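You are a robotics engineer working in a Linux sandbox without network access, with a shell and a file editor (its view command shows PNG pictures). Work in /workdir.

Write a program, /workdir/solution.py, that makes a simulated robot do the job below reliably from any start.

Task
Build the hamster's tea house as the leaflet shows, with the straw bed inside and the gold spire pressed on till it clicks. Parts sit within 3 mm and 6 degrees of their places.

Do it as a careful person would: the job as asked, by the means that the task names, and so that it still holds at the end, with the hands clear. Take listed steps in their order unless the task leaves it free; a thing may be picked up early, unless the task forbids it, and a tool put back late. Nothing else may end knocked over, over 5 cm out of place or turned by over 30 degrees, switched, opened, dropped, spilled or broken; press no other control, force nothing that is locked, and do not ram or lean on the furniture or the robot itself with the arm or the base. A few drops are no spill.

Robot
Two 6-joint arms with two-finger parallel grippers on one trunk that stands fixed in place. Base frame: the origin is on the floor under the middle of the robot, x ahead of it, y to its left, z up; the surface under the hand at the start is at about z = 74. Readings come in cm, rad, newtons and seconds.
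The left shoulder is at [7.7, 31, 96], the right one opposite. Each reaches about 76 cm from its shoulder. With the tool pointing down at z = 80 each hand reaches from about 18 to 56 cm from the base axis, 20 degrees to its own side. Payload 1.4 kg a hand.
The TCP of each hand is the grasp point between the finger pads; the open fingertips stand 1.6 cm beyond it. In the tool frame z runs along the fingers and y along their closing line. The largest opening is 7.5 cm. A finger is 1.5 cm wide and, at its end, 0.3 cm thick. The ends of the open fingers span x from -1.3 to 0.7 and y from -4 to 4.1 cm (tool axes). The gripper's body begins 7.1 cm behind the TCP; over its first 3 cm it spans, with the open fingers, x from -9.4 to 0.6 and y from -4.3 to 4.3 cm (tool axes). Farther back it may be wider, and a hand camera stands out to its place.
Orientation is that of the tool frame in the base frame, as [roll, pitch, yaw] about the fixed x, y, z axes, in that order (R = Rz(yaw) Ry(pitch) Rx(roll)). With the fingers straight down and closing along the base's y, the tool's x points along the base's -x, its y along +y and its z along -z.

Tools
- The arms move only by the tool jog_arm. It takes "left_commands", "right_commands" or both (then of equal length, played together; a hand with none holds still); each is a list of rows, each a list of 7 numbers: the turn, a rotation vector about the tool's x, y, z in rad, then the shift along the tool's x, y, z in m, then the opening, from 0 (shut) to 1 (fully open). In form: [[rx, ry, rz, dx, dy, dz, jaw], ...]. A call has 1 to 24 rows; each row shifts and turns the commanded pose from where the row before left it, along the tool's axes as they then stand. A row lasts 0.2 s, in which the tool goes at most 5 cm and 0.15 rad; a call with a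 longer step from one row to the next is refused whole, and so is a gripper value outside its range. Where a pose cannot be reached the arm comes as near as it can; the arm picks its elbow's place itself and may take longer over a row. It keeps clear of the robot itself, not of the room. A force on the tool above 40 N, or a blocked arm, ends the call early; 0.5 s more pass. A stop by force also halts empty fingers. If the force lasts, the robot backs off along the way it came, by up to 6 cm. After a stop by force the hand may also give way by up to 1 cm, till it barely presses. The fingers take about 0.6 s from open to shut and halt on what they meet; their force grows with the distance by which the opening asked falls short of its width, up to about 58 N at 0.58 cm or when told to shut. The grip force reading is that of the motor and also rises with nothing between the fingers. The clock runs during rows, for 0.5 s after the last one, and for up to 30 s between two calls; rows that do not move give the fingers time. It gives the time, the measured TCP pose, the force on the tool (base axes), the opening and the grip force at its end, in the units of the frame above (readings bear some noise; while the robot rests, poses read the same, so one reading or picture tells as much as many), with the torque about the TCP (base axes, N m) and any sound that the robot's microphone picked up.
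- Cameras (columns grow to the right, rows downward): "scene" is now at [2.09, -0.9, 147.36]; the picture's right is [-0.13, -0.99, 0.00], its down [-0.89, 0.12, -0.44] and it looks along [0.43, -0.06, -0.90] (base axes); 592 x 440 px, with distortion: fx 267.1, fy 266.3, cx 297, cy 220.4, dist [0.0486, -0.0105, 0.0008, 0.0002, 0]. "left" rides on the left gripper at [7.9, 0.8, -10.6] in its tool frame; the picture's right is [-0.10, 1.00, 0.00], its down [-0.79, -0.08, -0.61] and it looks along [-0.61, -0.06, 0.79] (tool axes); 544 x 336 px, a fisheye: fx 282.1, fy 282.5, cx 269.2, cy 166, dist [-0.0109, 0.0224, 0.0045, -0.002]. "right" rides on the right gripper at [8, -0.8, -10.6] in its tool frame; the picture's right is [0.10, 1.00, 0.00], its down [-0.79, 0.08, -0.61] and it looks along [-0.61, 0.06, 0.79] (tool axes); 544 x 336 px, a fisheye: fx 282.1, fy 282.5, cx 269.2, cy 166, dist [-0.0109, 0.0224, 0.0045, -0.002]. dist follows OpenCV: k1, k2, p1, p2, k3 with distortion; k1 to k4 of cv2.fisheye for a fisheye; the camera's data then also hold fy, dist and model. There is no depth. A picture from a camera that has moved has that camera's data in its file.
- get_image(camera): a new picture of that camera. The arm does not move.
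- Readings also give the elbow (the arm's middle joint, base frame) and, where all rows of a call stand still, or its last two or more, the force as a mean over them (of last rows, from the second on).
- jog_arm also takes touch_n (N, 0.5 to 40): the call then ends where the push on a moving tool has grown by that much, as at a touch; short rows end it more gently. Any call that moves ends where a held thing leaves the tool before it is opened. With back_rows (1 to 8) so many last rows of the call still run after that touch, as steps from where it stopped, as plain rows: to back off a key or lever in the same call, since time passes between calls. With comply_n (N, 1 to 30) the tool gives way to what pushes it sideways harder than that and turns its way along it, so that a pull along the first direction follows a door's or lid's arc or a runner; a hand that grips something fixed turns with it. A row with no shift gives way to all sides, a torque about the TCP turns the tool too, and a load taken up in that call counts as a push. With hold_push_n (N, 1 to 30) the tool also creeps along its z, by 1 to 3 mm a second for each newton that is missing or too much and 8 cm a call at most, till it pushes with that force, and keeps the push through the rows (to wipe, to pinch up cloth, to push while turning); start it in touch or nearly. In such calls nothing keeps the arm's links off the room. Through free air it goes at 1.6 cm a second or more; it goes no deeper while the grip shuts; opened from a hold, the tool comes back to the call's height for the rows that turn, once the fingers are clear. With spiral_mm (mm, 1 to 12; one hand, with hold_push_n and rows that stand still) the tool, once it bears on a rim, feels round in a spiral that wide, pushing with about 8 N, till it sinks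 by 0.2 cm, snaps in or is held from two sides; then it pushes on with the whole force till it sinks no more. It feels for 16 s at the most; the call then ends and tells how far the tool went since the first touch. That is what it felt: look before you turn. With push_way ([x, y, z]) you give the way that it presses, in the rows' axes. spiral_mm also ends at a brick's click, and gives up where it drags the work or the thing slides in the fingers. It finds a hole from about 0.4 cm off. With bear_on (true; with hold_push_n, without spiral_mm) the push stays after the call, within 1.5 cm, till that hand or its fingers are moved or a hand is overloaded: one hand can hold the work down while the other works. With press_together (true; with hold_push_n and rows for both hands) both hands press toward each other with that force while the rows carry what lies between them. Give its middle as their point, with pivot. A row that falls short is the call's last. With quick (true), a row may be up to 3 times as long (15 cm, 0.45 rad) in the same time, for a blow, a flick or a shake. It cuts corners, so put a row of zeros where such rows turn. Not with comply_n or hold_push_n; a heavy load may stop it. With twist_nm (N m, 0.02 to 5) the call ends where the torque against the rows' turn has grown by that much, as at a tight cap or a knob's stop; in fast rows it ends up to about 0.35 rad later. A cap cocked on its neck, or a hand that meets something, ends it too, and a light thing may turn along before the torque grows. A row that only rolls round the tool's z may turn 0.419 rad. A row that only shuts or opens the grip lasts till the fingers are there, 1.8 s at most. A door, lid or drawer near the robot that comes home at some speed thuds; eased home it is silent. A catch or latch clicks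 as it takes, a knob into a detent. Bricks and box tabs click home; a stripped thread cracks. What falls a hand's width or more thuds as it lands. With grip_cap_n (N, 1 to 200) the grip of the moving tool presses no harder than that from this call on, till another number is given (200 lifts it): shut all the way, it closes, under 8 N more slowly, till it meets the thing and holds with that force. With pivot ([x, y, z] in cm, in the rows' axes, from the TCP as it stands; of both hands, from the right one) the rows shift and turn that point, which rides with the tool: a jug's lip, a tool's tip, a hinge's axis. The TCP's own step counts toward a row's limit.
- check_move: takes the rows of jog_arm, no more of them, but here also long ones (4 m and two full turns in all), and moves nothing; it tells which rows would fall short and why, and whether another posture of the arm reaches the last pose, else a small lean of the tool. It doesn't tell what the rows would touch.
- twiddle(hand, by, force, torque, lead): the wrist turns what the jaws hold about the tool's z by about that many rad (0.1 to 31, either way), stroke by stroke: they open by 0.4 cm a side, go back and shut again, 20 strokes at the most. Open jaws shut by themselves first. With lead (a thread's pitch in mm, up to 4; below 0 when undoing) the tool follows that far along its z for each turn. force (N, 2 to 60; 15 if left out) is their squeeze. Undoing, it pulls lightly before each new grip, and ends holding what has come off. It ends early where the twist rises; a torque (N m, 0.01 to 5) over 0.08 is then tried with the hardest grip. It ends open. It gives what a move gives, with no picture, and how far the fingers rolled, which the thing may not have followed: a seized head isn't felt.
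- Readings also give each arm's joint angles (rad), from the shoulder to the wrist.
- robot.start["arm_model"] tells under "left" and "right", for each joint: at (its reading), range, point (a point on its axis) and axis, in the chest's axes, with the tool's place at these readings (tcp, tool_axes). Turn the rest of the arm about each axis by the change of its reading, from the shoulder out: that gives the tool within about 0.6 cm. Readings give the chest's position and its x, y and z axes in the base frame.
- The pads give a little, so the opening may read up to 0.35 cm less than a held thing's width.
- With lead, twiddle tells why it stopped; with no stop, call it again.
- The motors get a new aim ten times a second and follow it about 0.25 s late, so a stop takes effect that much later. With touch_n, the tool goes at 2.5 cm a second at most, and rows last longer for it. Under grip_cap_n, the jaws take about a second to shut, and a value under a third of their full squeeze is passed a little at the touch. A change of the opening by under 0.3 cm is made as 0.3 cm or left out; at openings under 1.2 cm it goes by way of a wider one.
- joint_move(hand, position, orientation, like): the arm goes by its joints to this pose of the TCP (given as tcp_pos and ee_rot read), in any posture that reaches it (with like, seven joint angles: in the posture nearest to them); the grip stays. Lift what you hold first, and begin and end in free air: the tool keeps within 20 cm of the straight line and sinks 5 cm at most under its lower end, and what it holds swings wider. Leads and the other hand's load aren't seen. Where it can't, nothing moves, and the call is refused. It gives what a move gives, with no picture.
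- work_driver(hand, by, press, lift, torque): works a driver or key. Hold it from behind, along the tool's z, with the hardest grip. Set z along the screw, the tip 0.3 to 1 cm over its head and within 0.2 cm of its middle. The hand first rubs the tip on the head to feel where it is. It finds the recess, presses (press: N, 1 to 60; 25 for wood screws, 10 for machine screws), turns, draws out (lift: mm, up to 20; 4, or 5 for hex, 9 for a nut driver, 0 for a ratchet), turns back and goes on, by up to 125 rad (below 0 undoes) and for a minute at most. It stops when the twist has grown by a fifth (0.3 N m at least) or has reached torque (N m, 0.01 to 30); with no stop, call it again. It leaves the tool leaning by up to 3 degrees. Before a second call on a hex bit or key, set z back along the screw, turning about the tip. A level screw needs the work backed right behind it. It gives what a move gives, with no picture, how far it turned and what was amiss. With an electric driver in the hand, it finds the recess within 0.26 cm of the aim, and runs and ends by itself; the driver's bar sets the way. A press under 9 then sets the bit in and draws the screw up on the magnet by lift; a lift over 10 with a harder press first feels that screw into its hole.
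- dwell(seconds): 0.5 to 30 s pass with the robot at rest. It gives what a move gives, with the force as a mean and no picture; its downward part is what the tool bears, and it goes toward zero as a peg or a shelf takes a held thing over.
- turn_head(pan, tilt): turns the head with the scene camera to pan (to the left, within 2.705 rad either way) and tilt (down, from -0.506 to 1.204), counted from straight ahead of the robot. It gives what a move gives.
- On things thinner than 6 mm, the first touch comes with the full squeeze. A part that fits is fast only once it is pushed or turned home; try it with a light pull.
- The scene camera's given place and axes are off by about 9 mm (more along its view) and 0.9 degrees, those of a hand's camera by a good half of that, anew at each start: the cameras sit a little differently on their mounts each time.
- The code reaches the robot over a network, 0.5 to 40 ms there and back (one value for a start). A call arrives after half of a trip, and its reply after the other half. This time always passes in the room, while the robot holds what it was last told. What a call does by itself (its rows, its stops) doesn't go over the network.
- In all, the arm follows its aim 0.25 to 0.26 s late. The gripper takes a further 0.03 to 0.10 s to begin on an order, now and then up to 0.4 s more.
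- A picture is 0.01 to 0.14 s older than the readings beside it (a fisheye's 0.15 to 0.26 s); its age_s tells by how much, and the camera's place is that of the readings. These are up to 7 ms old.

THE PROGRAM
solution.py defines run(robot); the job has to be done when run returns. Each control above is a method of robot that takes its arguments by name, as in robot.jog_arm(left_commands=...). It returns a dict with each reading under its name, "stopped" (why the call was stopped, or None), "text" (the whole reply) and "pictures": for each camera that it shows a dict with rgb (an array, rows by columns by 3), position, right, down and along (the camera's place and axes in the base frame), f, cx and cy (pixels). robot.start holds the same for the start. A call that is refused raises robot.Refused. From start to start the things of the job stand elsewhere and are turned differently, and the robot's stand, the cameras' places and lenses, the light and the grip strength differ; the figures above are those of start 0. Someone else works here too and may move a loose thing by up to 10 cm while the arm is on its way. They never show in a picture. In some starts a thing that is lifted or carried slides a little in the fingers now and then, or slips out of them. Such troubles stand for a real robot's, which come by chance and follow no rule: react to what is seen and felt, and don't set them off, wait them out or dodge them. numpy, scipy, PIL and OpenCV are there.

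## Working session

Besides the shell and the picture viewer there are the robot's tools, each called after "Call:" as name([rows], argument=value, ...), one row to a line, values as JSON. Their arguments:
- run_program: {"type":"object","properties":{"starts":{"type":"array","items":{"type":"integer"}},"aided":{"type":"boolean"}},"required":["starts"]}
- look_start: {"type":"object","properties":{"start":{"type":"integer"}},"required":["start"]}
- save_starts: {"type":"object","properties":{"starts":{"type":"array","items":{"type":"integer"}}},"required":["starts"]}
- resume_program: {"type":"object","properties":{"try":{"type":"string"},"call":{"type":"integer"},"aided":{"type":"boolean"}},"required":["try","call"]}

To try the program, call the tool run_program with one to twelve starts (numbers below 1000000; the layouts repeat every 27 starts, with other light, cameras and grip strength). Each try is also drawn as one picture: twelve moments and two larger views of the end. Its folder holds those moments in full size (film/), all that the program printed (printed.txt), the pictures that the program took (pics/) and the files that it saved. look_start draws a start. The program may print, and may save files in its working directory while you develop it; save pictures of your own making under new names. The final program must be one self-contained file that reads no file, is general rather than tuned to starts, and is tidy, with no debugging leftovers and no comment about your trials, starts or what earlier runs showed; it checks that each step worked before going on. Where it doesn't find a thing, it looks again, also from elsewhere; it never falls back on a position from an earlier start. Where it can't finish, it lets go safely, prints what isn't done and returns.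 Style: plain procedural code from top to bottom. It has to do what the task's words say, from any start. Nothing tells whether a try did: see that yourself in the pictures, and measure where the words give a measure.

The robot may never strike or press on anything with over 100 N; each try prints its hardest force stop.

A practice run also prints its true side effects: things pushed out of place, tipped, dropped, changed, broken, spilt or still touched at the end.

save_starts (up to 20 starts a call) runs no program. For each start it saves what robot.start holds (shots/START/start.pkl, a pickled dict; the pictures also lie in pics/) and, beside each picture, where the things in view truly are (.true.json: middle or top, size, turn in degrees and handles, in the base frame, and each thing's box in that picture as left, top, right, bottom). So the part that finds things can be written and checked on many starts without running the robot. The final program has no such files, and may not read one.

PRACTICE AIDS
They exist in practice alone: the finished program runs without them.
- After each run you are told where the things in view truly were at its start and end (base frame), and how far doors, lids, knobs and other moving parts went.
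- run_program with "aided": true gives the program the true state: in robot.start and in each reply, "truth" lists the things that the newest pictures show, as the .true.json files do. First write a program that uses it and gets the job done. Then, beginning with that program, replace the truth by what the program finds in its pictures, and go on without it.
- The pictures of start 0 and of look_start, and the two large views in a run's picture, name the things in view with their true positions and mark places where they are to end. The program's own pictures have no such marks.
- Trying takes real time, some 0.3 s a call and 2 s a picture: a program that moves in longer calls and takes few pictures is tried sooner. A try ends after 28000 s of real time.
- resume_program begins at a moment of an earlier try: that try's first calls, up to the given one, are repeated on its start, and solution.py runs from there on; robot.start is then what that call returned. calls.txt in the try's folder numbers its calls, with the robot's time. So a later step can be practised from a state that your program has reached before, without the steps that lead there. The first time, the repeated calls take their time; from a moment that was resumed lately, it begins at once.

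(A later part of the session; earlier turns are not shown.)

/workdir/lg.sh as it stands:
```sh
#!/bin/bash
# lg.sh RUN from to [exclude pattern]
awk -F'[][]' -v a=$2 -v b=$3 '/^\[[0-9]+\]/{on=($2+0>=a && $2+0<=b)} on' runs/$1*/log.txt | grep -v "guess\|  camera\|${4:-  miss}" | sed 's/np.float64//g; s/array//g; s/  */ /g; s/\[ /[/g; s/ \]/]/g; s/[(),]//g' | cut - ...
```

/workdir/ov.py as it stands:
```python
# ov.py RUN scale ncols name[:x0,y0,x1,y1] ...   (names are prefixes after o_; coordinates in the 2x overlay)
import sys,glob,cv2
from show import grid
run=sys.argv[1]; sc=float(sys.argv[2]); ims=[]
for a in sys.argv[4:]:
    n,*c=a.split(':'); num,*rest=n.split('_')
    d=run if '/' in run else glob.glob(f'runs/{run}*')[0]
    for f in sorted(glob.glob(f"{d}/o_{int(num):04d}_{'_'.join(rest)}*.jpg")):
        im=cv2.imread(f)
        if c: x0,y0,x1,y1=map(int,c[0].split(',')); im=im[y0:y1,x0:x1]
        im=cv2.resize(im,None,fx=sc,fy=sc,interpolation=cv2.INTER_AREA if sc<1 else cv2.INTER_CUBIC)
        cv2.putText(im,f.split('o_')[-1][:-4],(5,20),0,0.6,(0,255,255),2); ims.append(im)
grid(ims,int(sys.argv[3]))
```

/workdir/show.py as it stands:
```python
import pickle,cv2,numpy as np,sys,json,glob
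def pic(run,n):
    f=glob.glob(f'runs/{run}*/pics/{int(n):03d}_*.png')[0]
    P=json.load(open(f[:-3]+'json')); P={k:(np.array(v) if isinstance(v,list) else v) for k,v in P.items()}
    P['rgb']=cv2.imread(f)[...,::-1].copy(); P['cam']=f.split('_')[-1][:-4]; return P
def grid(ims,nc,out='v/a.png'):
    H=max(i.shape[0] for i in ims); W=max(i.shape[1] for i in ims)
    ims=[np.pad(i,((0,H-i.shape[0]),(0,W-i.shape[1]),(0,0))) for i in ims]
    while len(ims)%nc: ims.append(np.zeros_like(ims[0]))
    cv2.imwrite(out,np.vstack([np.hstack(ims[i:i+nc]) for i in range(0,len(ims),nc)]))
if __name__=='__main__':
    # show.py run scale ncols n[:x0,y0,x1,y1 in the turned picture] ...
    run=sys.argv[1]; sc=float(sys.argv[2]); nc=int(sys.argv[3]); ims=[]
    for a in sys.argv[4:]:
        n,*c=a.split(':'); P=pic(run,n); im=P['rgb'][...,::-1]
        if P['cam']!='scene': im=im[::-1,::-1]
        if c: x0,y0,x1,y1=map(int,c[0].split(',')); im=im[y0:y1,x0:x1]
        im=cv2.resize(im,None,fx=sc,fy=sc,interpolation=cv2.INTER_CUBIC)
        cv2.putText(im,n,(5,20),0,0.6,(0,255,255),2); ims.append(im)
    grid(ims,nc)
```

View /workdir/v/a.png

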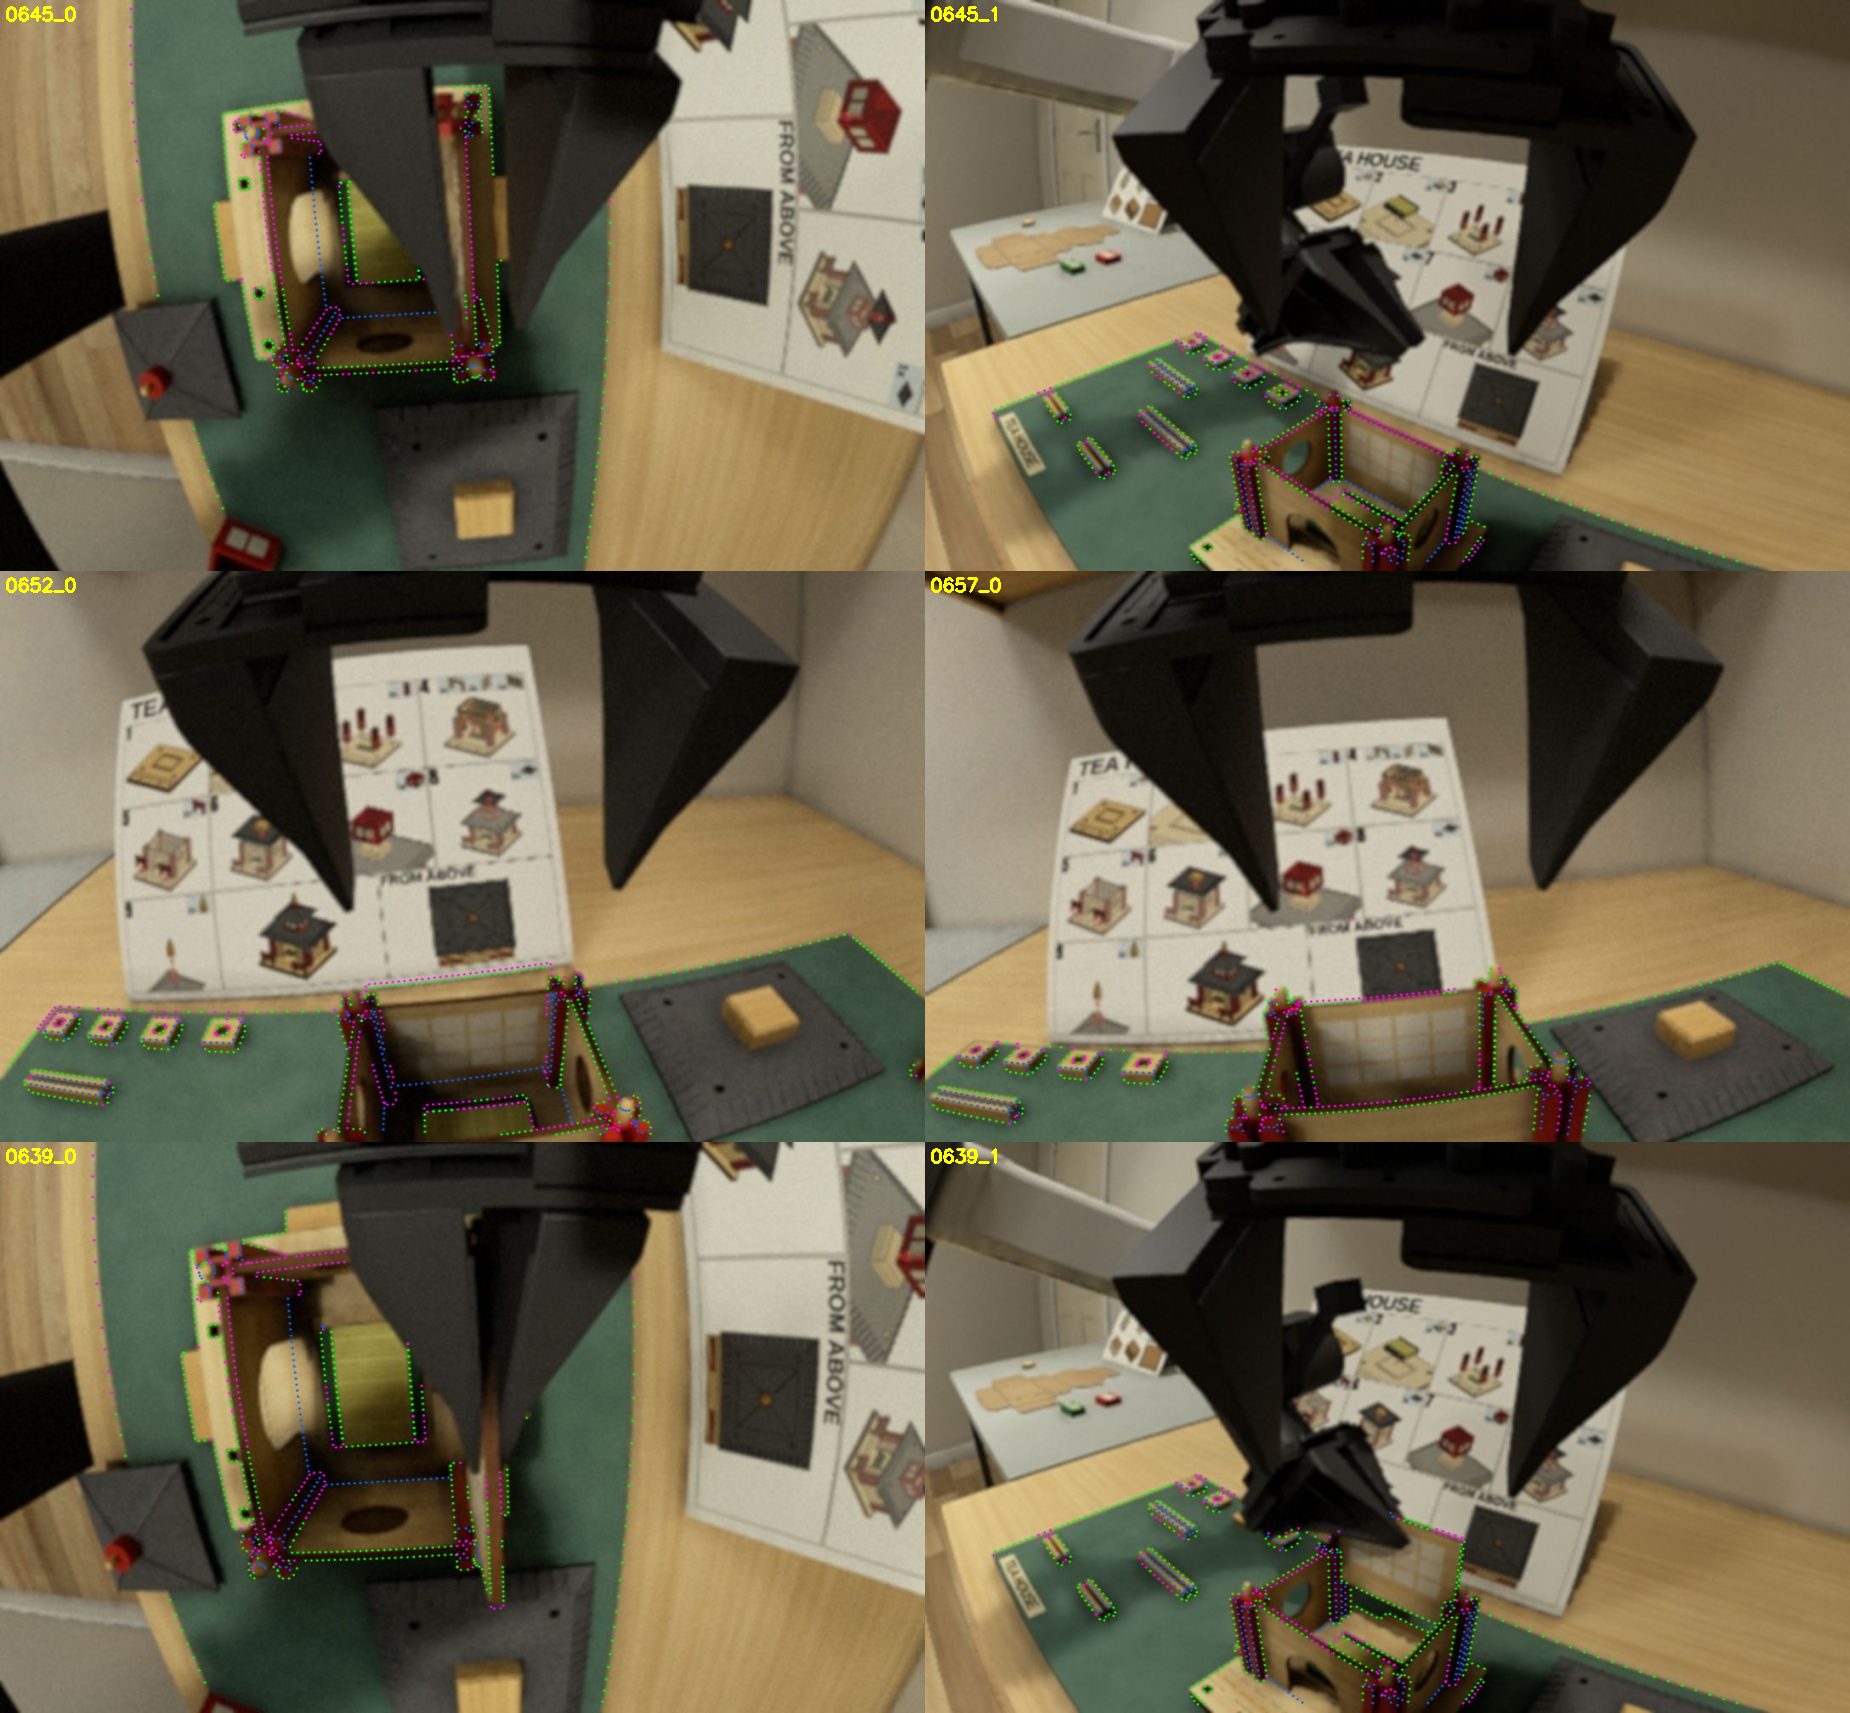

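```bash
cd /workdir && python3 ov.py 042_start318 2.2 2 645_1:300,430,720,672 657:360,430,780,672 652:360,430,780,672 645_0:300,60,720,480; ./lg.sh 042_start318 657 1868 'miss \|widen\|follow\|lower\|line up' 190 | grep "placed\|TROUBLE\|plan"
```

```text
[657] placed 0.22 [-0.03 0. -0.07 0.02 -0.61 -0.01]
[657] TROUBLE the wall has not stayed in its place
[657] plan left 25.18 open 2.56 lean 60.02 t [5.8 -1.27 7.64] r [90.6 91.1 -53.] to t [-0.8 21.5 0.] r [0. 0. 0.] 1.0 0.0
[775] placed 0.89 [0.02 -0.06 -0.04 0.23 -0.25 -0.2]
[775] plan left 12.16 open 2.56 lean 52.74 t [-0.79 21.87 6.45] r [95.9 -95.4 47.3] to t [5.7 0. 5.7] r [0. 0. 0.] 2.7 4.5
[853] placed 0.15 [-0.01 0.02 0. -0.28 -0.21 0.08]
[859] placed 0.44 [-0.4 -0.02 -0.52 1.41 -6.93 -0.87]
[864] placed 0.23 [-0.04 0. -0.08 -0.13 -0.7 0.06]
[864] TROUBLE the wall has not stayed in its place
[864] plan left 25.13 open 2.56 lean 59.87 t [5.82 -1.29 7.65] r [90.7 91.3 -53.] to t [-0.8 21.5 0.] r [0. 0. 0.] 1.0 0.0
[961] placed 0.91 [0.01 -0.04 0. 0.21 0.17 -0.02]
[961] plan left 11.98 open 2.56 lean 52.72 t [-0.82 21.85 6.41] r [95.7 -95.8 47.6] to t [5.7 0. 5.7] r [0. 0. 0.] 2.7 4.5
[1024] placed 0.22 [-0.01 -0.02 -0.02 0.06 -0.03 -0.15]
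[1031] placed 0.44 [-0.43 -0.02 -0.54 1.52 -6.79 -0.78]
[1036] placed 0.00 [0. 0. 0. 0. 0. 0.]
[1036] TROUBLE the wall has not stayed in its place
[1036] plan left 24.99 open 2.56 lean 60.00 t [5.7 -1.27 7.58] r [90.7 90.7 -52.4] to t [-0.8 21.5 0.] r [0. 0. 0.] 1.0 0.0
[1193] placed 0.89 [0.01 0.01 -0. 0.09 0.14 0.47]
[1193] plan left 12.11 open 2.56 lean 52.59 t [-0.83 21.78 6.42] r [95.3 -96.2 47.2] to t [5.7 0. 5.7] r [0. 0. 0.] 2.7 4.5
[1255] placed 0.18 [0.01 -0.01 0. 0.06 -0.09 0.]
[1261] placed 0.44 [-0.41 -0.03 -0.53 1.57 -6.98 -0.83]
[1266] placed 0.24 [-0.04 0. -0.08 0.24 -0.73 -0.13]
[1266] TROUBLE the wall has not stayed in its place
[1266] plan left 25.20 open 2.56 lean 60.24 t [5.82 -1.25 7.66] r [90.3 91.2 -53.2] to t [-0.8 21.5 0.] r [0. 0. 0.] 1.0 0.0
[1322] placed 0.86 [-0.01 0.05 -0. 0.26 0.24 -0.03]
[1322] plan left 12.00 open 2.56 lean 52.76 t [-0.82 21.76 6.41] r [95.7 -95.8 47.7] to t [5.7 0. 5.7] r [0. 0. 0.] 2.7 4.5
[1399] placed 0.25 [-0.3 -0.02 0.06 1.08 -7.13 -2.79]
[1405] placed 0.43 [-0.38 -0.02 -0.48 1.4 -6.02 -0.88]
[1410] placed 0.00 [0. 0. 0. 0. 0. 0.]
[1410] TROUBLE the wall has not stayed in its place
[1410] plan left 25.02 open 2.56 lean 60.00 t [5.7 -1.27 7.58] r [90.7 90.7 -52.4] to t [-0.8 21.5 0.] r [0. 0. 0.] 1.0 0.0
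[1536] placed 0.91 [-0.01 0.01 0. 0.13 0.15 -0.17]
[1536] plan left 11.99 open 2.56 lean 52.63 t [-0.81 21.78 6.41] r [95.9 -95.7 47.6] to t [5.7 0. 5.7] r [0. 0. 0.] 2.7 4.5
[1594] placed 0.23 [-0.09 -0.03 0.01 0.43 -2.2 -0.28]
[1600] placed 0.46 [-0.4 -0.11 -0.48 1.88 -6.56 -0.41]
[1605] placed 0.00 [-0. -0. 0. 0.01 -0. -0.]
[1605] TROUBLE the wall has not stayed in its place
[1605] plan left 24.95 open 2.56 lean 60.01 t [5.7 -1.27 7.58] r [90.7 90.7 -52.4] to t [-0.8 21.5 0.] r [0. 0. 0.] 1.0 0.0
[1769] placed 0.87 [0.06 -0.01 0.01 0.13 0.19 -0.06]
[1769] plan left 11.95 open 2.56 lean 52.63 t [-0.88 21.81 6.41] r [95.8 -95.8 47.6] to t [5.7 0. 5.7] r [0. 0. 0.] 2.7 4.5
[1855] placed 0.18 [-0.03 0.02 -0.03 -0.34 -0.16 -0.34]
[1861] placed 0.46 [-0.42 -0.08 -0.5 1.79 -6.12 -0.64]
[1866] placed 0.00 [-0. -0. 0. 0.01 -0. -0.]
[1866] TROUBLE the wall has not stayed in its place
```

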